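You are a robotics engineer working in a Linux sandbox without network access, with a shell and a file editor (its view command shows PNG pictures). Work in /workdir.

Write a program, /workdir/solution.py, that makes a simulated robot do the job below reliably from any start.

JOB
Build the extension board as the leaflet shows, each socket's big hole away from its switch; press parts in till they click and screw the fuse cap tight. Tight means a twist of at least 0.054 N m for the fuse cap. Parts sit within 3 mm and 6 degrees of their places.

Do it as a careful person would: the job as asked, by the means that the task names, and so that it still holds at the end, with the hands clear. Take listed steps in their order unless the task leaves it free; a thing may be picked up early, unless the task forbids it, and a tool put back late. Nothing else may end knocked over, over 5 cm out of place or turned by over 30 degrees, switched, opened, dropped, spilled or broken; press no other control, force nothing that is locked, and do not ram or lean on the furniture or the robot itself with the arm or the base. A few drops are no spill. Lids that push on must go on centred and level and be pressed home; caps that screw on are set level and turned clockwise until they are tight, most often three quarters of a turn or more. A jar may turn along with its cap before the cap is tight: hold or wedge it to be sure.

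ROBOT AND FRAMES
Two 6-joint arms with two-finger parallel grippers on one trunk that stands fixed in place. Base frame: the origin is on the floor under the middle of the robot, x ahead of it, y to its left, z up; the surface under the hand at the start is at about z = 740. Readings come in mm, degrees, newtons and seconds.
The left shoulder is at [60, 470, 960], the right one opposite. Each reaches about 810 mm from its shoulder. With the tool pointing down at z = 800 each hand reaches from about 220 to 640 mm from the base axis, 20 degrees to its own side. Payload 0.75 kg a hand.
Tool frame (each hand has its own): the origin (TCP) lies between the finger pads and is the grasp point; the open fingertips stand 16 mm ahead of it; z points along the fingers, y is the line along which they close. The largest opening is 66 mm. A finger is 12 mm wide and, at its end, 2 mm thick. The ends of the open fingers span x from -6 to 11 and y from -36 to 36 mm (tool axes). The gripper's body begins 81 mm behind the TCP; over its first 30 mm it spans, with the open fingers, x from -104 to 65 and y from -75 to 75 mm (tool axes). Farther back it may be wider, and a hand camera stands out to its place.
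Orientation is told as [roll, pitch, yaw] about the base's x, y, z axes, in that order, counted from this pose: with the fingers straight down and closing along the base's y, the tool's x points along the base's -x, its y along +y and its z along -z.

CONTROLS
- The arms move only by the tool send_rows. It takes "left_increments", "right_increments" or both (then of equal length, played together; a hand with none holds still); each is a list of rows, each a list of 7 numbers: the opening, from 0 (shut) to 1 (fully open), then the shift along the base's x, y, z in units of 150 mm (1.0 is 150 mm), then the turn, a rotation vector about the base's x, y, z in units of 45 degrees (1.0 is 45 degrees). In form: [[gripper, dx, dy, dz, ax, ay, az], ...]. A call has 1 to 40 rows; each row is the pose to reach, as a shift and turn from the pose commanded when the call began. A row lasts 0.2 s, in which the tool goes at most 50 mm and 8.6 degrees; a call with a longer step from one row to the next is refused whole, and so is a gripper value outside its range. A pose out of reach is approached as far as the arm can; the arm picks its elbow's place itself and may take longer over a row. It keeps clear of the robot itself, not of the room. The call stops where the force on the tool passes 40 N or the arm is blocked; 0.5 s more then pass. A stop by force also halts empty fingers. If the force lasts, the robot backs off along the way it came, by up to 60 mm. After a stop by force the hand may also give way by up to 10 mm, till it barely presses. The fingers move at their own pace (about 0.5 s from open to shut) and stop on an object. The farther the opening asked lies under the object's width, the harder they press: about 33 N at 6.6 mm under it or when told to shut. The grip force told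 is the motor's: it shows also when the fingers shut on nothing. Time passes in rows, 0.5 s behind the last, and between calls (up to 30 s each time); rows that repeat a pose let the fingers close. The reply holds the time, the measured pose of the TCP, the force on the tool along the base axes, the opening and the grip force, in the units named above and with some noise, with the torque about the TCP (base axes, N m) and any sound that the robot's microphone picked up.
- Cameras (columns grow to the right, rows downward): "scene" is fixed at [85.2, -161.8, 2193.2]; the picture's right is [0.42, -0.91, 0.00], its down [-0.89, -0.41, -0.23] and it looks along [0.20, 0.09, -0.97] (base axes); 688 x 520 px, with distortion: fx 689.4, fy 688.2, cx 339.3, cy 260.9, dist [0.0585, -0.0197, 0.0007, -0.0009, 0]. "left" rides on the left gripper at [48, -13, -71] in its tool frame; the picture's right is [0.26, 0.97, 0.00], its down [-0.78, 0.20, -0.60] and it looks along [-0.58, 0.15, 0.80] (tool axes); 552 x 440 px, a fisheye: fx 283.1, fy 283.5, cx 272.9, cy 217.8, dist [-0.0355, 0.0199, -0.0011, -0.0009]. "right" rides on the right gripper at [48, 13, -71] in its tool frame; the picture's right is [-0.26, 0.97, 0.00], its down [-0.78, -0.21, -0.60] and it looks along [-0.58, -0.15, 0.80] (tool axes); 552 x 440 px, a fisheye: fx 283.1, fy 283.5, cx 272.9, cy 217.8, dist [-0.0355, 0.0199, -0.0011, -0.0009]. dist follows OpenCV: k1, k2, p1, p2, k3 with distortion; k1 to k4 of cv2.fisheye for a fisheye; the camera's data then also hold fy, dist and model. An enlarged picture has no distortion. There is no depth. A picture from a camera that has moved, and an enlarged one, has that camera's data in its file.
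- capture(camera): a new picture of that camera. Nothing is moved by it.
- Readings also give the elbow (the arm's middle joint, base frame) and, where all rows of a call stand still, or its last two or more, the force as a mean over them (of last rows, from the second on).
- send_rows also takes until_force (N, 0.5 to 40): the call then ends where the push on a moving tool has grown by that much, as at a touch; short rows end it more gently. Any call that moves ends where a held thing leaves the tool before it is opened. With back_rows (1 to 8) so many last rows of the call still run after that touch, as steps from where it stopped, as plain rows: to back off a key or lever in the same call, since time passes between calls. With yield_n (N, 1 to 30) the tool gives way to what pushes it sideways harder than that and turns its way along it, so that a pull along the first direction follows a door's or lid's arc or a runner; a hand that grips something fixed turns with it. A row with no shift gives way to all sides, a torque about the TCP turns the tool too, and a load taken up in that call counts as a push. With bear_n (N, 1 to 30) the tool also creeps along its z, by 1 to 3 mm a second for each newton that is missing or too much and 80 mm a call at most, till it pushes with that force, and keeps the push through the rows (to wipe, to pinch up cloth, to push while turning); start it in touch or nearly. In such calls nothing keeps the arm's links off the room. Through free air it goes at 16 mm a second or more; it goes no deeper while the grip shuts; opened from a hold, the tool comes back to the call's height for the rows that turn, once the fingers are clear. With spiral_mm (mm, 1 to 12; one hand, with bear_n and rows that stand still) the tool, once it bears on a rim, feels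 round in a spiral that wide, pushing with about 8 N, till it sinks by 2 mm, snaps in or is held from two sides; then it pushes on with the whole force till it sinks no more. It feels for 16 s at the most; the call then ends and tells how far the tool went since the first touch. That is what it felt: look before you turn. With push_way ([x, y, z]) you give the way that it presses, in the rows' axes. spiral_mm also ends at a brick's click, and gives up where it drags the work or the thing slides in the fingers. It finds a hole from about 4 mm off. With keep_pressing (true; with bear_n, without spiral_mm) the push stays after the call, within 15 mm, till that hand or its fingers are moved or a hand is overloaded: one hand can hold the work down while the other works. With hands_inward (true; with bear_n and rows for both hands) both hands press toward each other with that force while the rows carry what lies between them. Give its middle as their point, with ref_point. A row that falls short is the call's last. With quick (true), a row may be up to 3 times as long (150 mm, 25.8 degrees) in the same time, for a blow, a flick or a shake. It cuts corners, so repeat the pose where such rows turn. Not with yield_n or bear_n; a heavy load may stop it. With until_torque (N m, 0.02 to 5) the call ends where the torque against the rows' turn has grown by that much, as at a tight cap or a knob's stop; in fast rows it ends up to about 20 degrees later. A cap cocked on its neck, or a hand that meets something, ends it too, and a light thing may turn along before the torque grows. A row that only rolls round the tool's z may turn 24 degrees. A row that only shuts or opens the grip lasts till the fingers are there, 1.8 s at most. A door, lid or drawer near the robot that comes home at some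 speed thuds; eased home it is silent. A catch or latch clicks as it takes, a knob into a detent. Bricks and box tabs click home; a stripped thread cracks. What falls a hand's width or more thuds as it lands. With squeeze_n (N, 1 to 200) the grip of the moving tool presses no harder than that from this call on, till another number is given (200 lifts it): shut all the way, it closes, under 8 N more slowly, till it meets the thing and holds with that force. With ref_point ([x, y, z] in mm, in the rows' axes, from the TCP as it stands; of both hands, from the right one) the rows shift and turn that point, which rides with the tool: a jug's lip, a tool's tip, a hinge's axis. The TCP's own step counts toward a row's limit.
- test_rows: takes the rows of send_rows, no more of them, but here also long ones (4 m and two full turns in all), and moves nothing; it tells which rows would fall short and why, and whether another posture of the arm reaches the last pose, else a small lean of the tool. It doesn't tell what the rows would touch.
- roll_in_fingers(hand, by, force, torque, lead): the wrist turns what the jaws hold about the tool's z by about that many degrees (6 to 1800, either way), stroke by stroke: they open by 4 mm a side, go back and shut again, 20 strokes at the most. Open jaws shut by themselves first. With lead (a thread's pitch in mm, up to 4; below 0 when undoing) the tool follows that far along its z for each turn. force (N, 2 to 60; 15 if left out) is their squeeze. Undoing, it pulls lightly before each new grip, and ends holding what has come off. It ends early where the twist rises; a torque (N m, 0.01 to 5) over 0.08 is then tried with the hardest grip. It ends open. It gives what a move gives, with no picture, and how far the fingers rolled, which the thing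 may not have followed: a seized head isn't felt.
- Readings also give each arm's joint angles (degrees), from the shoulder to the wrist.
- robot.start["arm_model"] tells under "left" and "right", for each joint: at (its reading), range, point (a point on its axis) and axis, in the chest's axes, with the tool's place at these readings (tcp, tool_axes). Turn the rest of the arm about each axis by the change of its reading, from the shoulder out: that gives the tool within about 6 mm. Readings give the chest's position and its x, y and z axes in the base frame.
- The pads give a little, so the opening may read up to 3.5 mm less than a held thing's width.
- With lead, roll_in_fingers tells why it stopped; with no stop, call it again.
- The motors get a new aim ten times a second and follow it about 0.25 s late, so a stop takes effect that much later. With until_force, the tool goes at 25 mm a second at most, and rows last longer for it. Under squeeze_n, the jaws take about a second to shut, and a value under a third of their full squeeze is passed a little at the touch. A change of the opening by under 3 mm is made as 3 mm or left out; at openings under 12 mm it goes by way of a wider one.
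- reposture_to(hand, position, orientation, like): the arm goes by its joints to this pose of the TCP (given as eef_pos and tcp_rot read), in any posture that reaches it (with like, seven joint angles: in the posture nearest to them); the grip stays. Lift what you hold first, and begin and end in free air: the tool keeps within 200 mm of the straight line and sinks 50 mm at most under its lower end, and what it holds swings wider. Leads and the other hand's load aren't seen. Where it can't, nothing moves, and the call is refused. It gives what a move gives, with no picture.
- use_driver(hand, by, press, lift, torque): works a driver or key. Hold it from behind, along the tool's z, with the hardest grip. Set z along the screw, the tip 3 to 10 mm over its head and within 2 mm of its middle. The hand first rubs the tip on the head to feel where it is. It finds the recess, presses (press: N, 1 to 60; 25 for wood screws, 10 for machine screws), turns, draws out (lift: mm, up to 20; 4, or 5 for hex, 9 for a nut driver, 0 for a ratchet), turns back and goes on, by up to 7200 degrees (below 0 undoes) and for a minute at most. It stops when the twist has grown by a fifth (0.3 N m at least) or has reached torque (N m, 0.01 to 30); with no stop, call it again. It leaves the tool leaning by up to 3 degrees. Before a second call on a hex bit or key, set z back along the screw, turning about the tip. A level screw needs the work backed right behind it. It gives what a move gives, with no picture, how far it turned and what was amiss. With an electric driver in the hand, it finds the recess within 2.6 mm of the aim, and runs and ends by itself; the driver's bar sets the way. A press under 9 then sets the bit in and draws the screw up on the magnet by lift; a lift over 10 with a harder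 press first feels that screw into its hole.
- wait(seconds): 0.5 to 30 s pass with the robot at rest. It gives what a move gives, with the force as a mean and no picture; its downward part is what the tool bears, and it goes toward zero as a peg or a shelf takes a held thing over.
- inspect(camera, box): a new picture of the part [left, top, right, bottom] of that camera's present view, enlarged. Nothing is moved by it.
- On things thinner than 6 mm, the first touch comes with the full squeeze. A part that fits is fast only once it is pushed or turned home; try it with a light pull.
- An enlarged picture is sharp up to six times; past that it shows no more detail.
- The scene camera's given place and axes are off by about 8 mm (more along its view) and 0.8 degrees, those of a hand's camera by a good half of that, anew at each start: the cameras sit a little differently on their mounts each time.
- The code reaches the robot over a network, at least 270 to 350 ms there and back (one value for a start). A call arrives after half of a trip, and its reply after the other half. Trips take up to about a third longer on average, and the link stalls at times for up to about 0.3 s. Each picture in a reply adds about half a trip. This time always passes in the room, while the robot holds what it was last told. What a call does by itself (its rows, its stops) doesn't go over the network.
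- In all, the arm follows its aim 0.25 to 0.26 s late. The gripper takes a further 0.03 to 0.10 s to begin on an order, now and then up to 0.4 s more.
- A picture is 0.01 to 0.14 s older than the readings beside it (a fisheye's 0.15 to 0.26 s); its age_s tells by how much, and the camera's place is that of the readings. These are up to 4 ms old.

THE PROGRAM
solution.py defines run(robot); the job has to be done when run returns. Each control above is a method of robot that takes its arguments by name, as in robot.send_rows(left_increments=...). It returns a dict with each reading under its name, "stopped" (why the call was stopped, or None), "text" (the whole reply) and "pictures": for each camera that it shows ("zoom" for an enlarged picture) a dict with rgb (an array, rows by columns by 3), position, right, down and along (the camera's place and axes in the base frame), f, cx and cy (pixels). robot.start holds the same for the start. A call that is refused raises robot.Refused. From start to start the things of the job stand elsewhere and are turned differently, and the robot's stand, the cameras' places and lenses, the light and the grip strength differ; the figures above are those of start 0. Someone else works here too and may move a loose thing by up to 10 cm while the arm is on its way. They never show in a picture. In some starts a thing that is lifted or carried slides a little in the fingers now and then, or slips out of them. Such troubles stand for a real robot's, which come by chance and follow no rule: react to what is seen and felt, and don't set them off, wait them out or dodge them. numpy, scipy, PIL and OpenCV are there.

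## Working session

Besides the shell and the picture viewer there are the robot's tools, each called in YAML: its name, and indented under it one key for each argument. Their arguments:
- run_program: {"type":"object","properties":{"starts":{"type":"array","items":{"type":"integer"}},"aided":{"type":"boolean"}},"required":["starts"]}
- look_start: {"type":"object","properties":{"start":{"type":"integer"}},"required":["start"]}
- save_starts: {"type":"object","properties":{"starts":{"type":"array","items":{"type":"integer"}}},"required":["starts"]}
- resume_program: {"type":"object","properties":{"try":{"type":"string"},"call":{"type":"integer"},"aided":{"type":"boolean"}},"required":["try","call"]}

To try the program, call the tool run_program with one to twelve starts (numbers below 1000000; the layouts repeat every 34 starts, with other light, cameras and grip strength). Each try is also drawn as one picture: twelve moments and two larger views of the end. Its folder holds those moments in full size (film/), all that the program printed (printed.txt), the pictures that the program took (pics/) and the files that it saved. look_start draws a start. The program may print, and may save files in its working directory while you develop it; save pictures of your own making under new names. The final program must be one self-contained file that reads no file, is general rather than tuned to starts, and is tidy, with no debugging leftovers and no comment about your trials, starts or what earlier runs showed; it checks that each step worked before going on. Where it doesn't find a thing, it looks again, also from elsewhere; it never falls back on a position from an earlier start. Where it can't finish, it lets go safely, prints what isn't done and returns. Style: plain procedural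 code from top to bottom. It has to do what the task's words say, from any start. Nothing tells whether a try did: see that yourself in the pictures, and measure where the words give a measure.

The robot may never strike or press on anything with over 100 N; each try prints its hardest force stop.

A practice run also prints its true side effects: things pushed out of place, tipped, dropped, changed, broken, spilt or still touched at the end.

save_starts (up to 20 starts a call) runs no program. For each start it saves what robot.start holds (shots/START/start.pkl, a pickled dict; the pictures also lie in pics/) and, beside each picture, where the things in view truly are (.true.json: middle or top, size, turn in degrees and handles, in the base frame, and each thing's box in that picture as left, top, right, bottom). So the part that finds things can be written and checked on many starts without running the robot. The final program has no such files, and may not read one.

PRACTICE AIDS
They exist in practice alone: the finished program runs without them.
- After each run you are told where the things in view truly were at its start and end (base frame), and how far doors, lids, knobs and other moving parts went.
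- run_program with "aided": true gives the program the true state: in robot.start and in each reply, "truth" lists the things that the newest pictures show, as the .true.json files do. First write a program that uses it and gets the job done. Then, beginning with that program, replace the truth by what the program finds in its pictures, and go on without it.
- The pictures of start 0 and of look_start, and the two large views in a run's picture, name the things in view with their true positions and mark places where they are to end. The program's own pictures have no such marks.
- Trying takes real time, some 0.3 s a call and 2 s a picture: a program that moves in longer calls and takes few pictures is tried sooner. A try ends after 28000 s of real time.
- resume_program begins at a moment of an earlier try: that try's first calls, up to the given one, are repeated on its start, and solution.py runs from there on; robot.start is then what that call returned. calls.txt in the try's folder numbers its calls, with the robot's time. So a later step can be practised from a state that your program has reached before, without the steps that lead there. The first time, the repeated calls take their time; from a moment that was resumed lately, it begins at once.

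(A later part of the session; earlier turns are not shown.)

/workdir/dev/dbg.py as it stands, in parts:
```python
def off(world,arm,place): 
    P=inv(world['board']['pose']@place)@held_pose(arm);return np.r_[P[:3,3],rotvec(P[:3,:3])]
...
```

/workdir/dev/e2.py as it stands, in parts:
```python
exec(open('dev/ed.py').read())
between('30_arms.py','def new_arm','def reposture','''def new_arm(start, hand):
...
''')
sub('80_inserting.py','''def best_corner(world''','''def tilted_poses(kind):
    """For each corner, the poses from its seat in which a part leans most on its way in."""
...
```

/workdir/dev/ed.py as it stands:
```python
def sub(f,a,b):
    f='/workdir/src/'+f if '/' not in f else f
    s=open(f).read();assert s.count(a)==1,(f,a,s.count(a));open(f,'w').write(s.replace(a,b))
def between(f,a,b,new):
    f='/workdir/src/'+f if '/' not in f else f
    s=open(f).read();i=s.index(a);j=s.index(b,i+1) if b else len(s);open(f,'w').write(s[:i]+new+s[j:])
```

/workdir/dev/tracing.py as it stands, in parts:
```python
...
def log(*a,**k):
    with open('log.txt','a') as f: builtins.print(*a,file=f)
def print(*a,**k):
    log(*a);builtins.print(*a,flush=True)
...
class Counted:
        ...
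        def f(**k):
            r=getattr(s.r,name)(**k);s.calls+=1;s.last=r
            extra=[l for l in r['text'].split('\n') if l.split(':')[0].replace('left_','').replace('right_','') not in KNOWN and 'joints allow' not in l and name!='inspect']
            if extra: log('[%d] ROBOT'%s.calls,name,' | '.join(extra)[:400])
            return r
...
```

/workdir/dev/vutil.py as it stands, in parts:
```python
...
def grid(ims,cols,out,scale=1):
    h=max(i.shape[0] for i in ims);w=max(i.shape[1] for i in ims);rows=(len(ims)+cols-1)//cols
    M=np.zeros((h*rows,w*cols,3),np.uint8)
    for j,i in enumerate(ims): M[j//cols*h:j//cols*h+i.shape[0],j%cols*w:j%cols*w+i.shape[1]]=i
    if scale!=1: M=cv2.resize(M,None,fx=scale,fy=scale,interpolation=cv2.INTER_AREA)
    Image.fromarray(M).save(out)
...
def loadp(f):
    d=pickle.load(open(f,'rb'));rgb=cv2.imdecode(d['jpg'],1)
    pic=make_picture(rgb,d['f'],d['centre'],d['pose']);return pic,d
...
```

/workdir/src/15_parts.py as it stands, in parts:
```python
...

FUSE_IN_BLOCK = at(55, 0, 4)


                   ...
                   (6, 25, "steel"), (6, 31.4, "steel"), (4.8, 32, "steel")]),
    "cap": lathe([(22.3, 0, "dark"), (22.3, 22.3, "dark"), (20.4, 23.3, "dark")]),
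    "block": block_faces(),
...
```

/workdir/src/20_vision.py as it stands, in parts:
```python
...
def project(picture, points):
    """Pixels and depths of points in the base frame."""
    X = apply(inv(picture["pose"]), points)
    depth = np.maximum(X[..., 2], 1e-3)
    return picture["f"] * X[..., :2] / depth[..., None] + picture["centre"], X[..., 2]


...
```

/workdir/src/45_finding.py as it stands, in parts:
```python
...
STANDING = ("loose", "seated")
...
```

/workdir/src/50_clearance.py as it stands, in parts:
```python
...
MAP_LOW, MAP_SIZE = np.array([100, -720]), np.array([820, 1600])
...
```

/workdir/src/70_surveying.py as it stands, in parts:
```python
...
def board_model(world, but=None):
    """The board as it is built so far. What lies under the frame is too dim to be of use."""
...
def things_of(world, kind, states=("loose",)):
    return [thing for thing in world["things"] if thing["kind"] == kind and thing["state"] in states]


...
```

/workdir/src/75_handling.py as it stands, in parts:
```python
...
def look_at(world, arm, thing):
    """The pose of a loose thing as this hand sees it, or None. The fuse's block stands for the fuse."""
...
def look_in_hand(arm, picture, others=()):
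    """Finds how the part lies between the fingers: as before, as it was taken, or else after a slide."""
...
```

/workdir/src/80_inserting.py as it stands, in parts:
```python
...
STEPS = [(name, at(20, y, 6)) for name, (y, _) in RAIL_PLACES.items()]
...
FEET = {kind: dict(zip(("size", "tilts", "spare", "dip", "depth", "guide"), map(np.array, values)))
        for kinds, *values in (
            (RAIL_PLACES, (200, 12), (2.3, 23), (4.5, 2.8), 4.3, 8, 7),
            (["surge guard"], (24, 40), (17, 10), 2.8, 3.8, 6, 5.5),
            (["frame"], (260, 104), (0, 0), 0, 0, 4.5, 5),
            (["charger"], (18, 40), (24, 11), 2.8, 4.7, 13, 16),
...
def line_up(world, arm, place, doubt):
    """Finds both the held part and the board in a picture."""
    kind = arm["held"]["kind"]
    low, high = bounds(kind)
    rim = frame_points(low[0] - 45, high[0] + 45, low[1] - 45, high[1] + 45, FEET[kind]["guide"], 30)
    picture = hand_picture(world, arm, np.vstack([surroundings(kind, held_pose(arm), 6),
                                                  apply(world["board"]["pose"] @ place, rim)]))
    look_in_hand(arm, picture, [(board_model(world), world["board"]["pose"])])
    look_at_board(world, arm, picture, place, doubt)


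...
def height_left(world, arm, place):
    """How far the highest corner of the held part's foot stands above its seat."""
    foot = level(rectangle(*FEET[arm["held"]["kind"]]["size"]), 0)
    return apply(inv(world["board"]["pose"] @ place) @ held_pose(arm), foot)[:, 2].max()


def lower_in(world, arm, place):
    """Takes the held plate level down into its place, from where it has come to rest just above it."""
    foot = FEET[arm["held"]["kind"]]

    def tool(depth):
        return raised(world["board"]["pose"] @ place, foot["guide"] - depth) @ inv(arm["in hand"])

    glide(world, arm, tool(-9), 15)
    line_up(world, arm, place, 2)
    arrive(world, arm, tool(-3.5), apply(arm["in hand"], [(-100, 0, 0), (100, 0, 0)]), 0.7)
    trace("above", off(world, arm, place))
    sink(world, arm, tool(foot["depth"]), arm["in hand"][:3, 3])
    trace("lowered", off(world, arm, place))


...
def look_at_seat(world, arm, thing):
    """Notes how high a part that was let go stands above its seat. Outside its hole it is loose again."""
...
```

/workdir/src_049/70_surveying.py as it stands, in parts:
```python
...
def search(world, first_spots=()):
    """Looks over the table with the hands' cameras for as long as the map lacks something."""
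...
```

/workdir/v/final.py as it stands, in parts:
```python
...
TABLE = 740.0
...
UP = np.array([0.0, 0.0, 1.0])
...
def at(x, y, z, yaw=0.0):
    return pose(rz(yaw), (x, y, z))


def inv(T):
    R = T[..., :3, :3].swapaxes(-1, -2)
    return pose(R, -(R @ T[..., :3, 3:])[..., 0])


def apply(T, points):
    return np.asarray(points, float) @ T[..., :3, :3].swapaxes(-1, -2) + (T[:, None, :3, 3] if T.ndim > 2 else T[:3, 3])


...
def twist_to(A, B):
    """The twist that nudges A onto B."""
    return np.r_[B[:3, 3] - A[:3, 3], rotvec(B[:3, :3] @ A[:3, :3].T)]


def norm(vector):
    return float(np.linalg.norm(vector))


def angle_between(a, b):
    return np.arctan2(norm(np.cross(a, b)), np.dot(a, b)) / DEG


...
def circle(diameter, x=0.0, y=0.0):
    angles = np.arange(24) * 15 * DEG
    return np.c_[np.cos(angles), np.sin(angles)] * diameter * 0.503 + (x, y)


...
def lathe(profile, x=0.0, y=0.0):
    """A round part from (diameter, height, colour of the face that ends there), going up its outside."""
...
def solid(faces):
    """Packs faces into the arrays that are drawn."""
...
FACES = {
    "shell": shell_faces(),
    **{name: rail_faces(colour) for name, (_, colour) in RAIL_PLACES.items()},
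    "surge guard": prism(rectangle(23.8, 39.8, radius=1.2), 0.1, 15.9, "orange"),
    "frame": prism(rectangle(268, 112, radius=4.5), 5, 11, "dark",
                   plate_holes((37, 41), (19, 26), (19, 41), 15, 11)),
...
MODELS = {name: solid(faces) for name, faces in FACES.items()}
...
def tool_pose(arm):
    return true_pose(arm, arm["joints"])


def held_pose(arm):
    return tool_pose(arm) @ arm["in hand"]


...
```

```bash
cd /workdir && for r in 071_start70 071_start72 071_start66 065_start43 065_start54; do echo $r; sed -n '/===== 18/,$p' runs/$r/log.txt | grep -E "in hand cap|in\?|plan cap" | head -9 | sed -E 's/ +/ /g' | cut -c1-120; done; cat dev/t_hand.py; sed -n '/^def model_edges/,/^def colour_share/p' src/20_vision.py
```

```text
071_start70
[893] plan cap right False 3.5 22.3 32 [ 336.28 -126.34 740. ] [293.38 -3.2 740. ] tilts [0, 0] 
[901] in hand cap [0.65 0.82 0.73] [ 0.34 0.29 0.08 -0.36 0.53 0.07] #226
[903] in hand cap [0.78 0.75 0.69] [ 0.34 0.29 0.08 -0.36 0.53 0.07] #227
[908] plan cap left True 0.0 22.3 32 [293.38 -3.2 740. ] [409.08 227.69 798.05] tilts [0, 0] 
[919] in hand cap [0.46 0.74 0.74] [-0.02 -0.44 2.29 1.11 5.63 -0.09] #229
[921] in hand cap [0.75 0.68 0.74] [-0.02 -0.44 2.29 1.11 5.63 -0.09] #230
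[923] in hand cap [0.77 0.71 0.7 ] [-0.02 -0.44 2.29 1.11 5.63 -0.09] #232
[934] in hand cap [0.63 0.64 0.53] [ 0.01 -0.32 0.46 0.64 0.06 0.13] #234
[934] in? 8.3 [ 0.28 -0.06 7.59 0.38 -5.49 -0.6 ] 
071_start72
[991] plan cap right False 3.5 22.3 32 [373.21 -90.28 740. ] [328.46 5.77 740. ] tilts [0, 0] 
[1000] in hand cap [0.72 0.71 0.6 ] [ 0. 0. 0. 0. -0. 0.] #243
[1002] in hand cap [0.55 0.65 0.59] [-0.32 -0.46 -0.37 0.07 -1.15 -0.09] #244
[1007] plan cap left True 0.0 22.3 32 [328.46 5.77 740. ] [404.3 203.13 797.98] tilts [0, 0] 
[1016] in hand cap [0.89 0.77 0.71] [-0. 0. 0. 0. -0. 0.] #246
[1018] in hand cap [0.78 0.74 0.75] [-0. -0. 0. -0. -0. 0.] #247
[1020] in hand cap [0.67 0.71 0.73] [-0.36 0.03 1.6 0.77 5.33 -0.16] #249
[1031] in hand cap [0.36 0.46 0.74] [ 1.16 -0.04 0.05 0.72 20.04 -0.07] #251
[1031] in? 8.0 [-0.7 -0.15 6.3 0.53 14.58 0.11] 
071_start66
[896] plan cap right False 3.5 22.3 32 [ 405.44 -386.42 740. ] [259.21 -62.37 740. ] tilts [0, 0] 
[903] in hand cap [0.4 0.74 0.63] [-0.47 0.01 -0.47 -0.41 -0.8 -0.03] #226
[905] in hand cap [0.6 0.7 0.63] [-0.65 0.39 -0.21 -1.08 -0.07 0.13] #227
[910] plan cap left True 0.0 22.3 32 [259.21 -62.37 740. ] [396.28 146.91 797.46] tilts [0, 0] 
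[919] in hand cap [0.49 0.75 0.71] [-0.4 -0.4 -0.17 0.88 -0.02 0.32] #229
[921] in hand cap [0.67 0.76 0.7 ] [-0.83 -0.47 -0.23 0.12 -0.69 0.04] #230
[923] in hand cap [0.67 0.65 0.72] [-1.14 -0.51 1.94 0.55 6.24 0.05] #232
[933] in hand cap [0.33 0.41 0.7 ] [ 0.58 -0.24 0.23 -0.15 21.22 0.35] #234
[933] in? 8.4 [-1.07 0.08 6.68 0.92 14.83 -0.44] 
065_start43
[864] plan cap right True 0.0 22.3 32 [ 397.82 -209.46 740. ] [428.14 -74.18 797.77] tilts [0, 0] 
[871] in hand cap [0.63 0.67 0.76] [-0.11 -0.07 0.93 -0.18 5.3 0.08] #225
[873] in hand cap [0.79 0.7 0.68] [-0.11 -0.07 0.93 -0.18 5.3 0.08] #226
[875] in hand cap [0.77 0.74 0.7 ] [-0.11 -0.07 0.93 -0.18 5.3 0.08] #228
[885] in hand cap [0.62 0.55 0.62] [ 1.41 0. -0.41 -0.37 7.02 -0.01] #230
[885] in? 6.3 [-0.03 -0.27 6.15 -0.01 1.72 0.57] 
065_start54
[1176] plan cap right False 4.2 22.3 32 [ 649.34 -302.13 740. ] [317.75 97.55 740. ] tilts [20, 20] 
[1184] in hand cap [0.43 0.79 0.66] [-0.19 -0.31 -0.38 -0.18 0.09 0.04] #296
[1186] in hand cap [0.49 0.81 0.74] [-0.5 -0.26 -0.56 0.08 0.03 0.15] #297
[1191] plan cap left True 0.0 22.3 32 [317.75 97.55 740. ] [428.16 143.22 798.22] tilts [0, 0] 
[1203] in hand cap [0.52 0.8 0.71] [-0.16 -0.53 -0.4 0.14 -0.72 0.1 ] #299
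[1205] in hand cap [0.72 0.71 0.67] [-0.16 -0.53 -0.4 0.14 -0.72 0.1 ] #300
[1207] in hand cap [0.64 0.63 0.67] [-0.72 -0.2 1.78 0.96 5.46 -0.02] #302
[1219] in hand cap [0.56 0.51 0.63] [ 2.37 -0.33 0.38 0.55 13.93 0.26] #304
[1219] in? 5.7 [-1.56 0.22 4.71 0.34 8.6 -0.76] 
exec(open('/workdir/dev/vutil.py').read())
w=load_world('runs/065_start48/ck_cal.pkl')
pic,d=loadp('runs/065_start48/p042.pkl');w['things']=d['things'];w['board']=things_of(w,'shell')[0]
th=things_of(w,'live rail')[0];th['pose']=d['fits'][0]
goal=w['board']['pose']@STEPS[0][1]
P=[th['pose']]+list(stopovers(w,relief(w,[th]),'live rail',4,[resting('live rail',(81.6,90))]))+list(stopovers(w,relief(w,[th]),'live rail',4,[resting('live rail',(180,0))]))
for T in P:
    th['pose']=T;th['state']='loose';t=time.time()
    m=next_move(w,[th],goal)
    if m is None: print(None);continue
    while rolled_over(m):
        arm=m['arm'];arm.update({'held':th,'in hand':inv(m['grasp'])});th['state']='held'
        h=plan_hand_over(w,arm)
        print(arm['hand'],round(m['cost'],1),m['width'],m['grasp'][:3,3].round(1),'|',round(h['cost'],1),h['from'][:3,3],h['grasp'][:3,3].round(),(h['from']@m['grasp'])[:3,2],(h['from']@h['grasp'])[:3,2],round(time.time()-t))
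        arm['held']=None;m=h
    print()
def model_edges(picture, model, T, others=(), margin=0, count=500):
    """Points on the edges of a model that the picture should show, given what hides them.

    Gives the points (model frame), the edges' normals in the picture and the colours on the
    side that each normal points away from and toward.
    """
    height, width = picture["rgb"].shape[:2]
    pixels, depth = project(picture, apply(T, model["points"]))
    low, high = np.array([-margin, -margin]), np.array([width + margin, height + margin])
    if depth.min() > NEAR:
        low, high = np.maximum(low, pixels.min(0) - 8), np.minimum(high, pixels.max(0) + 8)
    if (high - low < 12).any() or depth.max() < NEAR:
        return None
    window = (*low.astype(int), *high.astype(int))
    nearness, faces, colours, owners, surfaces = draw(picture, [(model, T), *others], window)
    surface = surfaces[faces]
    border = np.zeros(surface.shape, bool)
    border[:, :-1] = surface[:, 1:] != surface[:, :-1]
    across = np.zeros(surface.shape, bool)
    across[:-1] = surface[1:] != surface[:-1]
    border |= across
    border[:5], border[-5:], border[:, :5], border[:, -5:] = False, False, False, False
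    v, u = np.nonzero(border)
    v2, u2 = v + across[v, u], u + ~across[v, u]
    second = nearness[v2, u2] > nearness[v, u]
    v, v2, u, u2 = (np.where(second, b, a) for a, b in ((v, v2), (v2, v), (u, u2), (u2, u)))
    own = np.flatnonzero(owners[faces[v, u]] == 0)
    rng = np.random.default_rng(0)
    own = rng.permutation(own)[:4 * count]
    if len(own) < 10:
        return None
    v, u, v2, u2 = v[own], u[own], v2[own], u2[own]
    dy, dx = (grid.ravel() for grid in np.mgrid[-4:5, -4:5])
    weights = np.exp(-(dx ** 2 + dy ** 2) / 10.0)
    patch = surface[v[:, None] + dy.clip(-3, 3), u[:, None] + dx.clip(-3, 3)]
    inner, outer = patch == surface[v, u][:, None], patch == surface[v2, u2][:, None]
    normals = ((outer * 1.0 - inner) * weights) @ np.c_[dx, dy]
    length = np.linalg.norm(normals, axis=1)
    normals /= length[:, None] + 1e-9
    sides = []
    for way in (-2, 2):
        sides.append(faces[np.rint(v + way * normals[:, 1]).astype(int),
                           np.rint(u + way * normals[:, 0]).astype(int)])
    inside, outside = colours[sides[0]], colours[sides[1]]
    contrast = np.linalg.norm(outside - inside, axis=1) / np.linalg.norm(outside + inside + 30, axis=1)
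    shiny = np.isin(sides, np.flatnonzero(model["shiny"]) + 1).any(0)
    keep = np.flatnonzero((length > 12) & ((contrast > 0.07) | shiny))
    if len(keep) < 10:
        return None
    direction = (heading(normals[keep]) // 20 % 9).astype(int)
    keep = keep[np.argsort(rng.random(len(keep)) * np.bincount(direction)[direction] ** 0.6)[:count]]
    rays = np.c_[(np.c_[u, v] + window[:2] - picture["centre"]) / picture["f"], np.ones(len(u))]
    points = apply(inv(T) @ picture["pose"], rays[keep] / nearness[v, u][keep, None])
    return {"points": points, "normals": normals[keep], "inside": inside[keep], "outside": outside[keep],
            "faint": contrast[keep] < 0.2, "shiny": shiny[keep]}


def sample(image, pixels):
    pixels = pixels.astype(np.float32)
    return cv2.remap(image, pixels[..., 0], pixels[..., 1], cv2.INTER_LINEAR,
                     borderMode=cv2.BORDER_REPLICATE)


def edge_strength(before, after, edges):
    """How much a step in colour is like the expected one, from 0 to 1.

    Light can reverse a faint step, and shiny metal can show any colour.
    """
    expected = (edges["outside"] - edges["inside"]) @ OPPONENT
    expected /= np.linalg.norm(expected, axis=1, keepdims=True) + 1e-9
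    step = (after - before) @ OPPONENT
    along = np.einsum("nkc,nc->nk", step, expected.astype(np.float32))
    along = np.maximum(along, along * np.float32(-0.6 * edges["faint"][:, None]))
    size = np.linalg.norm(step, axis=2) + 1e-3
    along[edges["shiny"]] = size[edges["shiny"]]
    relative = along * (along / size) ** 2 / ((before + after).mean(2) + 40)
    return relative / (relative + 0.06), along


def find_edges(picture, edges, pixels, reach):
    """The best matching edge along each normal: its offset in pixels and its strength."""
    steps = np.arange(-reach - 2, reach + 3)
    profile = sample(picture["smooth"], pixels[:, None] + edges["normals"][:, None] * steps[:, None])
    strength, slope = edge_strength(profile[:, :-2], profile[:, 2:], edges)
    peak = (slope[:, 1:-1] >= slope[:, :-2]) & (slope[:, 1:-1] > slope[:, 2:])
    merit = strength[:, 1:-1] * peak * np.exp(-0.7 * (steps[2:-2] / reach) ** 2)
    best = merit.argmax(1)
    rows = np.arange(len(best))
    a, b, c = (slope[rows, best + k] for k in range(3))
    offset = best - reach + 0.5 * (a - c) / np.minimum(a - 2 * b + c, -1e-6)
    height, width = picture["rgb"].shape[:2]
    seen = ((pixels > 3) & (pixels < (width - 4, height - 4))).all(1) & (profile.sum(2).min(1) > 1)
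    found = seen & (merit[rows, best] > 0.1)
    return np.where(found, offset, 99.0), np.where(found, strength[rows, best + 1], 0.0), seen


def pixel_motion(picture, T, points):
    """Pixels of model points, and how they move with a twist of the model."""
    arms = points @ T[:3, :3].T
    pixels, depth = project(picture, arms + T[:3, 3])
    axes = picture["pose"][:3, :3].T
    slopes = (pixels - picture["centre"]) / picture["f"]
    by_shift = (axes[:2] - slopes[:, :, None] * axes[2]) * (picture["f"] / depth)[:, None, None]
    return pixels, np.concatenate([by_shift, np.cross(arms[:, None], by_shift) * DEG], 2)


def refine(picture, model, T, prior, covariance, others=(), reaches=(12, 6, 3)):
    """Moves a model onto its edges in the picture; the prior holds what they leave open.

    A seventh unknown lets the model swell by a tenth of a mm, so that a small part's size says
    little about its distance.
    """
    stiffness = np.linalg.inv(block_diag(covariance, 0.1 ** 2))
    for reach in reaches:
        edges = model_edges(picture, model, T, others)
        if edges is None:
            return None
        for cutoff in np.geomspace(reach + 1, reach / 2 + 0.5, 5):
            pixels, motion = pixel_motion(picture, T, edges["points"])
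            offset, strength, seen = find_edges(picture, edges, pixels, reach)
            J = np.einsum("nk,nkj->nj", edges["normals"], motion)
            zoom, outward = np.linalg.norm(J[:, :3], axis=1), pixels - pixels.mean(0)
            J = np.c_[J, np.sum(edges["normals"] * outward, 1) * zoom / np.sqrt(outward.var(0).sum())]
            weight = strength * np.maximum(1 - (offset / cutoff) ** 2, 0) ** 2
            weight *= min(1, 60 / len(weight)) / ((0.2 * reach) ** 2 + (0.1 * zoom) ** 2)
            information = J.T @ (J * weight[:, None]) + stiffness
            pull = J.T @ (weight * offset) + stiffness[:, :6] @ twist_to(T, prior)
            T = nudged(T, np.linalg.solve(information, pull)[:6])
    return {**judge(picture, edges, T), "covariance": np.linalg.inv(information)[:6, :6]}


def judge(picture, edges, T):
    """Scores a pose by the share of the model's edges that the picture shows right there."""
    pixels, depth = project(picture, apply(T, edges["points"]))
    offset, strength, seen = find_edges(picture, edges, pixels, 3)
    matched = (np.abs(offset) < np.hypot(1.4, 0.18 * picture["f"] / depth)) * np.minimum(strength / 0.35, 1)
    return {"pose": T, "score": matched.sum() / max(seen.sum(), 10), "edges": edges, "matched": matched, "seen": seen}


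def colour_share(picture, model, T, others):
```

```bash
cd /workdir && sed -n 20,60p dev/vutil.py; cat > dev/t_cap2.py <<'EOF'
exec(open('/workdir/dev/vutil.py').read())
ims=[]
for run,k in (('071_start70',229),('065_start43',225),('071_start72',246),('071_start72',249)):
    pic,d=loadp('runs/%s/p%03d.pkl'%(run,k))
    arm=next(a for a in d['arms'].values() if a['held'])
    for T in (tool_pose(arm)@inv(arm['grasp']),d['fits'][0]):
        px=project(pic,apply(T,MODELS['cap']['points']))[0];c=px.mean(0);r=np.ptp(px,axis=0).max()*.65;s=440/(2*r)
        M=np.array([[s,0,-(c[0]-r)*s],[0,s,-(c[1]-r)*s]])
        im=cv2.warpAffine((255*np.clip(pic['rgb']/130.,0,1)**.7).astype(np.uint8),M,(440,440),flags=cv2.INTER_CUBIC)
        for p in px: cv2.circle(im,tuple(np.rint(M@np.r_[p,1]).astype(int).tolist()),1,(0,255,0),-1)
        ims.append(im)
grid(ims,4,'v/m.jpg')
EOF
python3 dev/t_cap2.py
```

```text
    return im
def wire(pic,things,gamma=.7,im=None,col=(255,255,0)):
    if im is None: im=(255*(pic['rgb']/255.)**gamma).astype(np.uint8)
    h,w=im.shape[:2]
    n,f,c,o,s=draw(pic,things,(0,0,w,h));s=s[f]
    e=np.zeros((h,w),bool);e[:,:-1]|=s[:,1:]!=s[:,:-1];e[:-1]|=s[1:]!=s[:-1]
    im[e]=col;return im
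def rectify(pic,T,z,ra,rb,s,grid=10,gamma=.7):
    A,B=np.meshgrid(np.arange(ra[0],ra[1],1/s),np.arange(rb[1],rb[0],-1/s))
    uv=project(pic,apply(T,np.stack([A,B,np.full(A.shape,z)],-1)))[0].astype(np.float32)
    im=cv2.remap(pic['rgb'],uv[...,0],uv[...,1],cv2.INTER_CUBIC)
    im=(255*(im/255.)**gamma).astype(np.uint8)
    if grid:
        ov=im.copy()
        for x in range(int(np.ceil(ra[0]/grid))*grid,ra[1],grid):
            cv2.line(ov,(int((x-ra[0])*s),0),(int((x-ra[0])*s),9999),(0,255,255),1);cv2.putText(im,str(x),(int((x-ra[0])*s),10),0,.3,(255,255,0))
        for y in range(int(np.ceil(rb[0]/grid))*grid,rb[1],grid):
            cv2.line(ov,(0,int((rb[1]-y)*s)),(9999,int((rb[1]-y)*s)),(0,255,255),1);cv2.putText(im,str(y),(0,int((rb[1]-y)*s)),0,.3,(255,255,0))
        im=cv2.addWeighted(im,.75,ov,.25,0)
    return im
def grid(ims,cols,out,scale=1):
    h=max(i.shape[0] for i in ims);w=max(i.shape[1] for i in ims);rows=(len(ims)+cols-1)//cols
    M=np.zeros((h*rows,w*cols,3),np.uint8)
    for j,i in enumerate(ims): M[j//cols*h:j//cols*h+i.shape[0],j%cols*w:j%cols*w+i.shape[1]]=i
    if scale!=1: M=cv2.resize(M,None,fx=scale,fy=scale,interpolation=cv2.INTER_AREA)
    Image.fromarray(M).save(out)
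TUNE={}
def trace(*a,**k): print(*a)
def fake_world(n):
    st=pickle.load(open(f'/workdir/shots/{n%34}/start.pkl','rb'))
    w={'arms':{h:new_arm(st,h) for h in HANDS},'moves':0};take_readings(w,st);return w
def load_world(f):
    w=pickle.load(open(f,'rb'));w['table']=np.unpackbits(w['table']).reshape(MAP_SIZE)>0;w['room']=room_heights(w);return w
def loadp(f):
    d=pickle.load(open(f,'rb'));rgb=cv2.imdecode(d['jpg'],1)
    pic=make_picture(rgb,d['f'],d['centre'],d['pose']);return pic,d
def tagged(run,*pats):
    import re
    out=[]
    for l in open(run+'/log.txt'):
        m=re.search(r'#(\d+)\s*$',l)
```

View /workdir/v/m.jpg

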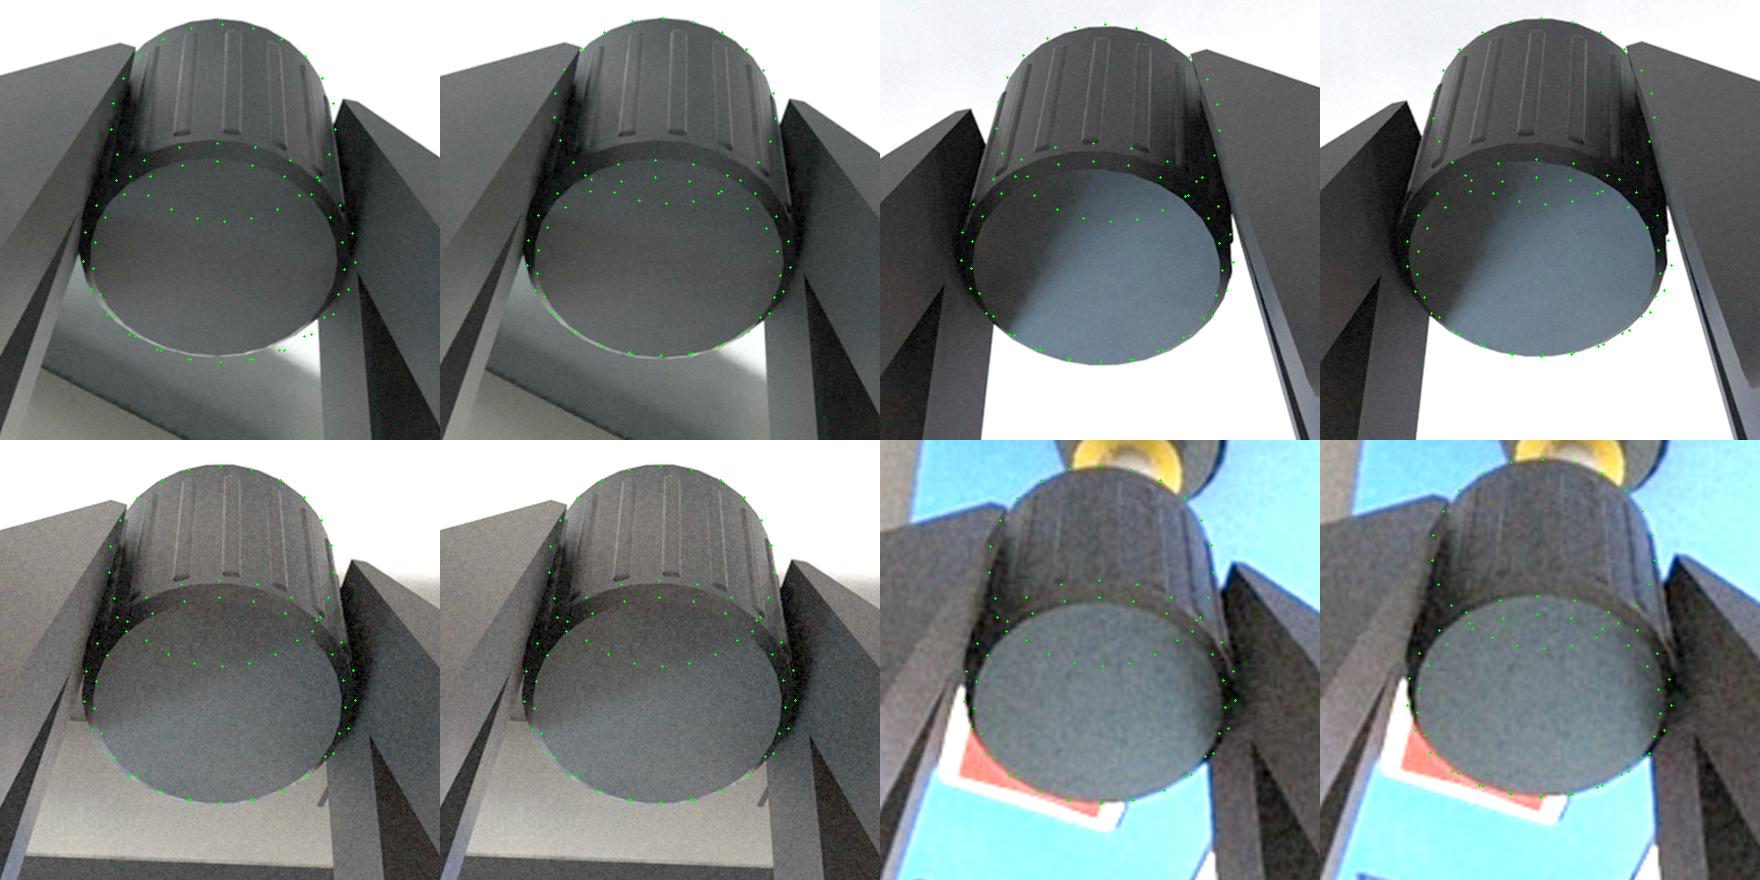

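```bash
cd /workdir && cat > dev/t_cap3.py <<'EOF'
exec(open('/workdir/dev/vutil.py').read())
import re
if sys.argv[1]!='old':
    F=lathe([(22.3, 0, "dark"), (22.3, 22.3, "dark"), (20.4, 23.3, "dark")])
    if sys.argv[1]=='light': F[1]=(F[1][0],'shade',True)
    FACES['cap']=F[:3]+[(r,c,False) for r,c,_ in F[3:]];MODELS['cap']=solid(FACES['cap'])
def trace(*a,**k):
    global LAST;LAST=a
P=[];S=[]
for run in sorted(glob.glob('runs/071_*')+glob.glob('runs/065_start4*')+glob.glob('runs/065_start5[234]')+glob.glob('runs/064_start3[89]')):
    t=open(run+'/log.txt').read()
    if '===== 18' not in t: continue
    out=[];ih=None
    L=t.split('===== 18')[1].split('\n')
    for i,l in enumerate(L):
        if '] shut' in l: ih=None
        if 'in hand cap' in l:
            pic,d=loadp('%s/p%03d.pkl'%(run,int(l.split('#')[1])))
            arm=next(a for a in d['arms'].values() if a['held'])
            arm['in hand']=inv(arm['grasp']) if ih is None else ih
            w={'things':d['things']};b=things_of(w,'shell')[0]
            look_in_hand(arm,pic,[(board_model(w),b['pose'])] if '] board' in L[i+1] else [])
            ih=arm['in hand'];tw=twist_to(inv(arm['grasp']),ih);contact='in?' in L[i+2]
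            out.append(('*' if contact else '')+'%.0f'%tw[4]);P.append((contact,tw[4],tw[2],max(LAST[2])))
    print(run[5:],' '.join(out),flush=True)
P=np.array(P)
for c in (0,1):
    Q=P[P[:,0]==c];print(c,len(Q),'bad',(abs(Q[:,1])>3).sum(),'z sd',Q[:,2].std().round(2),'merit',Q[:,3].mean().round(2))
EOF
(python3 dev/t_cap3.py new > /tmp/new.txt &  python3 dev/t_cap3.py light > /tmp/light.txt; wait); paste /tmp/new.txt /tmp/light.txt | column -t -s$'\t' | cut -c1-200
```

```text
bash: column: command not found
```

```bash
cd /workdir && paste -d'|' /tmp/new.txt /tmp/light.txt | cut -c1-220; python3 dev/t_cap3.py old | tail -2
```

```text
064_start38 -0 -0 0 0 0 *-11 -19 -19 *-0 -0 -0 *-8|064_start38 1 1 1 1 1 *1 1 1 *1 1 1 *1
064_start39 0 0 0 0 1 *1|064_start39 1 1 0 0 1 *7
065_start43 -0 -0 -0 *2|065_start43 1 1 1 *1
065_start44 0 0 -0 -0 1 *1|065_start44 2 2 -3 1 1 *2
065_start45 0 0 -0 -0 -0 *2|065_start45 1 1 1 1 1 *4
065_start46 0 0 0 0 1 *5|065_start46 1 1 1 1 1 *7
065_start47 -0 0 1 0 0 *0|065_start47 1 1 1 1 1 *1
065_start49 -0 -0 0 0 0 *0|065_start49 1 1 1 1 1 *1
065_start52 -0 -0 0 0 0 *5 6 6 *5|065_start52 1 1 1 1 1 *6 6 6 *5
065_start53 0 -0 -1 -1 -1 *-1|065_start53 1 1 1 1 1 *1
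065_start54 -1 -1 0 -0 -0 *-0|065_start54 1 0 1 1 1 *8
071_start56 -0 -0 -0 -0 1 *1|071_start56 1 1 1 1 1 *1
071_start58 1 1 -0 -0 -0 *-0 -0 -0 *-0 -0 -0 *1 -1 -0 *-0 -0 -0 *1|071_start58 1 1 1 1 1 *1 1 1 *1 1 1 *0 -0 -0 *-0 -0 -0 *-0
071_start59 1 1 0 0 0 *0|071_start59 1 1 1 1 1 *1
071_start60 1 1 -1 -1 -1 *1|071_start60 1 1 1 1 1 *2
071_start62 0 0 1 *1|071_start62 1 1 1 *8
071_start65 1 1 -0 -0 -0 *-0 -0 -0 *4|071_start65 0 0 1 1 1 *1 1 1 *2
071_start66 0 0 -1 0 0 *0 16 16 0 -0 -0 *-0|071_start66 1 1 1 1 1 *16 16 16 2 1 1 *1
071_start69 1 1 1 *6|071_start69 1 1 1 *1
071_start70 1 1 -0 1 1 *0 -1 -1 *4|071_start70 1 1 1 1 1 *0 -0 -0 *3
071_start71 0 1 1 1 1 *0|071_start71 1 0 1 1 1 *1
071_start72 -0 -0 -0 -0 1 *1 15 15 -1 -1 1 1 1 *5|071_start72 1 0 -0 -0 1 *16 16 15 1 1 2 1 1 *5
0 134 bad 8 z sd 0.46 merit 0.84|0 134 bad 7 z sd 0.34 merit 0.77
1 33 bad 9 z sd 0.83 merit 0.71|1 33 bad 11 z sd 0.51 merit 0.66
0 134 bad 26 z sd 0.7 merit 0.76
1 33 bad 14 z sd 0.9 merit 0.66
```

```bash
cd /workdir && cat > /tmp/e.py <<'EOF'
exec(open('dev/ed.py').read())
sub('15_parts.py','''FUSE_IN_BLOCK = at(55, 0, 4)
''','''def cap_faces():
    """Its chamfer makes one surface with its side: of the two edges, only that of the top shows well."""
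    faces = lathe([(22.3, 0, "dark"), (22.3, 22.3, "dark"), (20.4, 23.3, "dark")])
    return faces[:3] + [(rings, colour, False) for rings, colour, _ in faces[3:]]


FUSE_IN_BLOCK = at(55, 0, 4)
''')
sub('15_parts.py','''    "cap": lathe([(22.3, 0, "dark"), (22.3, 22.3, "dark"), (20.4, 23.3, "dark")]),''','''    "cap": cap_faces(),''')
EOF
python3 /tmp/e.py; cat > dev/t_cap4.py <<'EOF'
exec(open('/workdir/dev/vutil.py').read())
import re
def trace(*a,**k):
    global LAST;LAST=a
def nums(s): return [float(x) for x in re.findall(r'-?\d+\.?\d*',s)]
runs=sorted(glob.glob('runs/07[12]_*')+glob.glob('runs/06[45]_*'))
for run in runs[int(sys.argv[1])::2]:
    t=open(run+'/log.txt').read()
    if '===== 18' not in t: continue
    out=[];ih=None
    L=t.split('===== 18')[1].split('\n')
    for i,l in enumerate(L):
        if '] shut' in l: ih=None
        if '] stage' in l: st=nums(l.split('stage')[1])
        if 'in hand cap' in l and '] board' in L[i+1]:
            pic,d=loadp('%s/p%03d.pkl'%(run,int(l.split('#')[1])))
            arm=next(a for a in d['arms'].values() if a['held'])
            arm['in hand']=inv(arm['grasp']) if ih is None else ih
            w={'things':d['things']};b=w['board']=things_of(w,'shell')[0]
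            before=arm['in hand']
            look_in_hand(arm,pic,[(board_model(w),b['pose'])])
            ih=arm['in hand'];tw=twist_to(inv(arm['grasp']),ih)
            if 'in?' in L[i+2]:
                b['pose']=loadp('%s/p%03d.pkl'%(run,int(L[i+1].split('#')[1])))[1]['fits'][0]
                place=STEPS[18][1];e=held_pose(arm)-b['pose']@place
                s='seen %.1f xy %.1f tilt %.0f'%(height_left(w,arm,place),norm(e[:2,3]),angle_between(held_pose(arm)[:3,2],UP))
                arm['in hand']=before;e=held_pose(arm)-b['pose']@place
                s+=' | unfit %.1f xy %.1f'%(height_left(w,arm,place),norm(e[:2,3]))
                print(run[5:],'old',nums(L[i+2].split('?')[1])[0],'OK' if 'TRIES' in L[i+3] else '--',s,flush=True)
EOF
(python3 dev/t_cap4.py 0 > /tmp/a.txt &  python3 dev/t_cap4.py 1 > /tmp/b.txt; wait); sort /tmp/a.txt /tmp/b.txt -s -k1,1
```

```text
064_start35 old 4.7 OK seen 5.8 xy 1.1 tilt 5 | unfit 6.3 xy 0.7
064_start36 old 4.3 OK seen 6.1 xy 0.8 tilt 4 | unfit 5.6 xy 0.7
064_start37 old 5.2 OK seen 5.4 xy 0.1 tilt 0 | unfit 5.4 xy 0.1
064_start38 old 7.5 -- seen 7.5 xy 1.0 tilt 0 | unfit 7.5 xy 1.0
064_start38 old 6.7 -- seen 7.6 xy 1.2 tilt 16 | unfit 7.6 xy 1.2
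064_start38 old 5.5 OK seen 5.2 xy 0.8 tilt 3 | unfit 5.2 xy 1.2
064_start39 old 6.2 OK seen 5.6 xy 1.3 tilt 4 | unfit 5.6 xy 1.3
064_start42 old 11.2 -- seen 11.1 xy 2.2 tilt 1 | unfit 11.1 xy 2.2
064_start42 old 6.3 OK seen 7.2 xy 1.8 tilt 0 | unfit 6.2 xy 2.3
064_start97 old 5.0 OK seen 5.0 xy 0.3 tilt 1 | unfit 5.0 xy 0.3
064_start98 old 5.3 OK seen 5.2 xy 0.3 tilt 1 | unfit 5.0 xy 1.7
065_start43 old 6.3 OK seen 7.1 xy 0.8 tilt 4 | unfit 6.3 xy 1.4
065_start44 old 4.8 OK seen 5.7 xy 0.6 tilt 0 | unfit 4.7 xy 0.9
065_start45 old 5.1 OK seen 5.8 xy 0.8 tilt 2 | unfit 5.1 xy 0.8
065_start46 old 6.3 OK seen 5.0 xy 0.8 tilt 1 | unfit 6.2 xy 1.4
065_start47 old 5.1 OK seen 7.9 xy 0.6 tilt 6 | unfit 7.9 xy 0.6
065_start49 old 4.8 OK seen 6.4 xy 1.2 tilt 5 | unfit 6.4 xy 1.2
065_start51 old 6.1 OK seen 8.1 xy 1.7 tilt 5 | unfit 8.5 xy 1.5
065_start52 old 6.8 -- seen 6.2 xy 0.3 tilt 2 | unfit 6.7 xy 0.8
065_start52 old 5.0 OK seen 5.1 xy 0.6 tilt 0 | unfit 5.5 xy 0.5
065_start53 old 5.2 OK seen 5.7 xy 0.2 tilt 1 | unfit 5.3 xy 0.4
065_start54 old 5.7 OK seen 6.4 xy 1.0 tilt 6 | unfit 6.4 xy 1.0
065_start55 old 4.9 OK seen 5.1 xy 0.3 tilt 0 | unfit 5.1 xy 0.3
071_start56 old 5.9 OK seen 6.2 xy 1.7 tilt 0 | unfit 6.8 xy 0.8
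071_start58 old 8.1 -- seen 8.0 xy 4.7 tilt 0 | unfit 8.0 xy 4.7
071_start58 old 8.0 -- seen 8.0 xy 4.5 tilt 0 | unfit 8.0 xy 4.5
071_start58 old 7.8 -- seen 7.8 xy 3.5 tilt 1 | unfit 7.8 xy 3.5
071_start58 old 7.7 -- seen 7.7 xy 4.3 tilt 1 | unfit 7.7 xy 4.3
071_start58 old 5.7 OK seen 5.8 xy 0.8 tilt 1 | unfit 4.9 xy 0.7
071_start59 old 4.9 OK seen 5.2 xy 0.2 tilt 1 | unfit 5.2 xy 0.2
071_start60 old 5.1 OK seen 6.0 xy 1.0 tilt 1 | unfit 5.3 xy 0.2
071_start62 old 4.9 OK seen 7.0 xy 2.4 tilt 5 | unfit 7.0 xy 2.4
071_start65 old 8.0 -- seen 8.7 xy 3.5 tilt 4 | unfit 8.5 xy 3.1
071_start65 old 4.7 OK seen 5.9 xy 1.0 tilt 3 | unfit 5.0 xy 0.1
071_start66 old 8.4 -- seen 7.8 xy 0.3 tilt 6 | unfit 7.8 xy 0.3
071_start66 old 5.8 OK seen 5.9 xy 0.6 tilt 1 | unfit 5.9 xy 0.6
071_start69 old 4.7 OK seen 6.9 xy 2.0 tilt 5 | unfit 5.0 xy 1.5
071_start70 old 8.3 -- seen 8.2 xy 0.3 tilt 6 | unfit 8.1 xy 0.2
071_start70 old 3.4 OK seen 4.9 xy 0.7 tilt 1 | unfit 5.8 xy 1.4
071_start71 old 5.4 OK seen 5.5 xy 0.5 tilt 1 | unfit 5.3 xy 0.4
071_start72 old 8.0 -- seen 7.2 xy 0.5 tilt 5 | unfit 7.2 xy 0.5
071_start72 old 4.9 OK seen 4.8 xy 1.8 tilt 2 | unfit 5.8 xy 1.8
072_start68 old 6.9 -- seen 6.9 xy 1.1 tilt 0 | unfit 5.7 xy 1.6
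072_start68 old 6.5 -- seen 6.3 xy 0.8 tilt 1 | unfit 5.9 xy 2.1
072_start68 old 6.1 OK seen 6.5 xy 1.0 tilt 1 | unfit 5.4 xy 0.5
```

```bash
cd /workdir && cat > /tmp/e.py <<'EOF'
exec(open('dev/ed.py').read())
sub('80_inserting.py','''    foot = FEET[arm["held"]["kind"]]
    trace("in?", round(height_left(world, arm, place), 1), off(world, arm, place))
    return (foot["guide"] - height_left(world, arm, place) > min(0.4 * min(foot["depth"], foot["guide"]), 3)
''','''    kind = arm["held"]["kind"]
    least = 1 if kind == "cap" else min(0.4 * min(FEET[kind]["depth"], FEET[kind]["guide"]), 3)
    trace("in?", round(height_left(world, arm, place), 1), off(world, arm, place))
    return (FEET[kind]["guide"] - height_left(world, arm, place) > least
''')
EOF
python3 /tmp/e.py; cat > dev/t_cap5.py <<'EOF'
exec(open('/workdir/dev/vutil.py').read())
import re
def trace(*a,**k):
    global LAST;LAST=a
def nums(s): return [float(x) for x in re.findall(r'-?\d+\.?\d*',s)]
runs=sorted(glob.glob('runs/07[12]_*')+glob.glob('runs/06[5]_*'))
for run in runs[int(sys.argv[1])::2]:
    t=open(run+'/log.txt').read()
    if '===== 18' not in t: continue
    out=[]
    L=t.split('===== 18')[1].split('\n')
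    for i,l in enumerate(L):
        if 'look cap' in l or 'seat cap' in l:
            pic,d=loadp('%s/p%03d.pkl'%(run,int(l.split('#')[1])))
            arm=min(d['arms'].values(),key=lambda a:norm(tool_pose(a)[:3,3]-pic['pose'][:3,3]))
            hand_picture=lambda *a:pic
            w={'things':d['things'],'room':np.full(MAP_SIZE,TABLE,np.float32)};w['board']=things_of(w,'shell')[0]
            caps=[t for t in d['things'] if t['kind']=='cap' and t['state'] in STANDING]
            if not caps: continue
            if 'look' in l:
                S=look_at(w,arm,caps[0]);old=d['fits'][0]
                out.append('L%.2f>%s/%s'%(nums(l.split('cap')[1])[0] if old is not None else 0,'%.2f'%(look_at.__globals__['SC'] if 0 else 0) if 0 else '',S is not None and old is not None and '%.1f'%norm((S-old)[:3,3])))
            else:
                m=re.search(r'array\(\[(.*?)\]',l)
                try: look_at_seat(w,arm,caps[0]);out.append('h%.1f>%.1f(%.2f)'%(float(m.group(1).split(',')[2]),caps[0]['height'],LAST[2][0]))
                except Setback as e: out.append(str(e))
    print(run[5:],' '.join(out),flush=True)
EOF
(python3 dev/t_cap5.py 0 > /tmp/a.txt &  python3 dev/t_cap5.py 1 > /tmp/b.txt; wait); sort /tmp/a.txt /tmp/b.txt -s -k1,1 | cut -c1-230
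```

```text
065_start43 L0.85>/0.2 h4.0>3.9(0.90) h1.6>1.9(0.92) h0.5>0.4(0.99) h0.1>0.1(0.99) h0.1>0.3(0.98)
065_start44 L0.82>/0.1 L0.84>/0.1 L0.82>/0.2 h4.9>4.8(0.92) h2.8>4.8(0.83) h1.0>1.1(0.96) h0.2>0.0(0.98) h0.2>0.2(0.97)
065_start45 L0.85>/0.2 L0.76>/0.0 h4.5>4.8(0.92) h2.4>4.2(0.82) h0.8>1.0(0.95) h0.4>0.5(0.92) h-0.0>0.4(0.95)
065_start46 L0.82>/0.2 L0.82>/0.2 h4.2>4.5(0.89) h2.2>2.5(0.85) h0.9>1.0(0.90) h0.2>0.2(0.96) h0.1>0.3(0.94)
065_start47 L0.86>/0.3 L0.79>/0.2 h4.7>4.7(0.93) h2.4>2.8(0.86) h0.9>1.1(0.95) h-0.2>-0.3(0.99) h-0.2>-0.1(0.96)
065_start49 L0.78>/0.2 L0.80>/0.1 h4.9>5.0(0.91) h2.6>5.2(0.80) h1.2>1.4(0.93) h0.0>-0.1(0.99) h-0.1>0.0(0.97)
065_start51 L0.84>/0.3 the cap isn't at its place L0.29>/False L0.69>/False L0.80>/False L0.63>/False L0.71>/False L0.79>/False L0.71>/False L0.80>/False L0.73>/False L0.80>/False L0.73>/False
065_start52 L0.86>/0.1 L0.83>/0.1 h4.3>4.6(0.89) h2.2>2.4(0.90) h0.8>1.2(0.93) h-0.3>-0.1(0.94) h-0.0>0.1(0.92)
065_start53 L0.87>/0.3 L0.80>/0.1 h4.6>4.6(0.88) h2.2>4.5(0.78) h0.6>1.0(0.78) h0.1>0.4(0.93) h-0.2>0.0(0.93)
065_start54 L0.91>/0.2 L0.82>/0.1 h4.2>4.3(0.91) h2.3>2.6(0.73) h0.7>1.0(0.95) h-0.1>-0.1(0.94) h-0.0>0.1(0.95)
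065_start55 L0.82>/0.3 L0.82>/0.0 h4.5>4.8(0.94) h2.3>2.5(0.87) h1.0>1.1(0.93) h0.0>-0.0(0.96) h0.3>0.5(0.93)
071_start56 L0.82>/0.3 L0.82>/0.1 h4.9>5.0(0.89) h3.1>5.8(0.77) h1.0>1.1(0.95) h-0.2>0.0(0.94) h-0.2>-0.1(0.91)
071_start58 L0.85>/0.4 L0.83>/0.1 h3.1>3.6(0.87) h1.1>1.5(0.96) h-0.1>0.2(0.92) h-0.3>-0.1(0.90) h-0.2>0.1(0.95)
071_start59 L0.84>/0.2 L0.81>/0.2 h4.3>4.6(0.92) h2.1>2.4(0.85) h0.7>1.1(0.92) h-0.2>-0.0(0.92) h-0.3>-0.1(0.91)
071_start60 L0.81>/0.1 L0.83>/0.1 h4.3>4.5(0.90) h2.3>4.7(0.84) h0.8>0.8(0.92) h-0.2>0.1(0.92) h-0.2>0.0(0.92)
071_start62 L0.87>/0.2 h4.6>4.8(0.88) h2.4>4.3(0.76) h0.8>1.2(0.91) h0.2>0.0(0.97) h0.0>-0.1(0.98)
071_start65 L0.84>/0.5 L0.86>/0.2 h4.4>4.6(0.88) h2.4>2.6(0.81) h1.0>1.2(0.92) h0.0>0.0(0.96) h-0.0>-0.1(0.96)
071_start66 L0.85>/0.1 L0.76>/0.1 L0.98>/0.1 L0.80>/0.1 h4.3>4.6(0.92) h2.3>4.7(0.83) h0.5>0.7(0.87) h-0.3>-0.0(0.93) h-0.5>0.0(0.93)
071_start69 L0.81>/0.1 h4.5>4.2(0.84) h2.4>2.4(0.83) h0.8>1.0(0.95) h-0.2>0.0(0.96) h-0.3>-0.1(0.97)
071_start70 L0.81>/0.1 L0.81>/0.0 h4.2>4.3(0.94) h2.1>4.2(0.85) h0.7>0.7(0.96) h-0.0>0.2(0.93) h-0.4>-0.1(0.93)
071_start71 L0.83>/0.1 L0.83>/0.1 h4.1>4.4(0.86) h2.4>2.6(0.86) h0.9>1.1(0.93) h0.4>0.4(0.95) h-0.3>0.1(0.94)
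071_start72 L0.75>/0.3 L0.79>/0.1 L0.85>/0.0 L0.60>/0.0 L0.80>/0.4 h4.3>4.6(0.93) h2.5>5.0(0.79) h1.0>1.1(0.95) h-0.1>0.2(0.93) h-0.1>0.2(0.92)
072_start68 L0.82>/0.2 L0.81>/0.1 L1.00>/0.2 L0.80>/0.1 h4.4>4.6(0.92) h2.2>4.6(0.83) h0.9>0.6(0.95) h0.1>0.3(0.93) h0.2>0.1(0.94)
```

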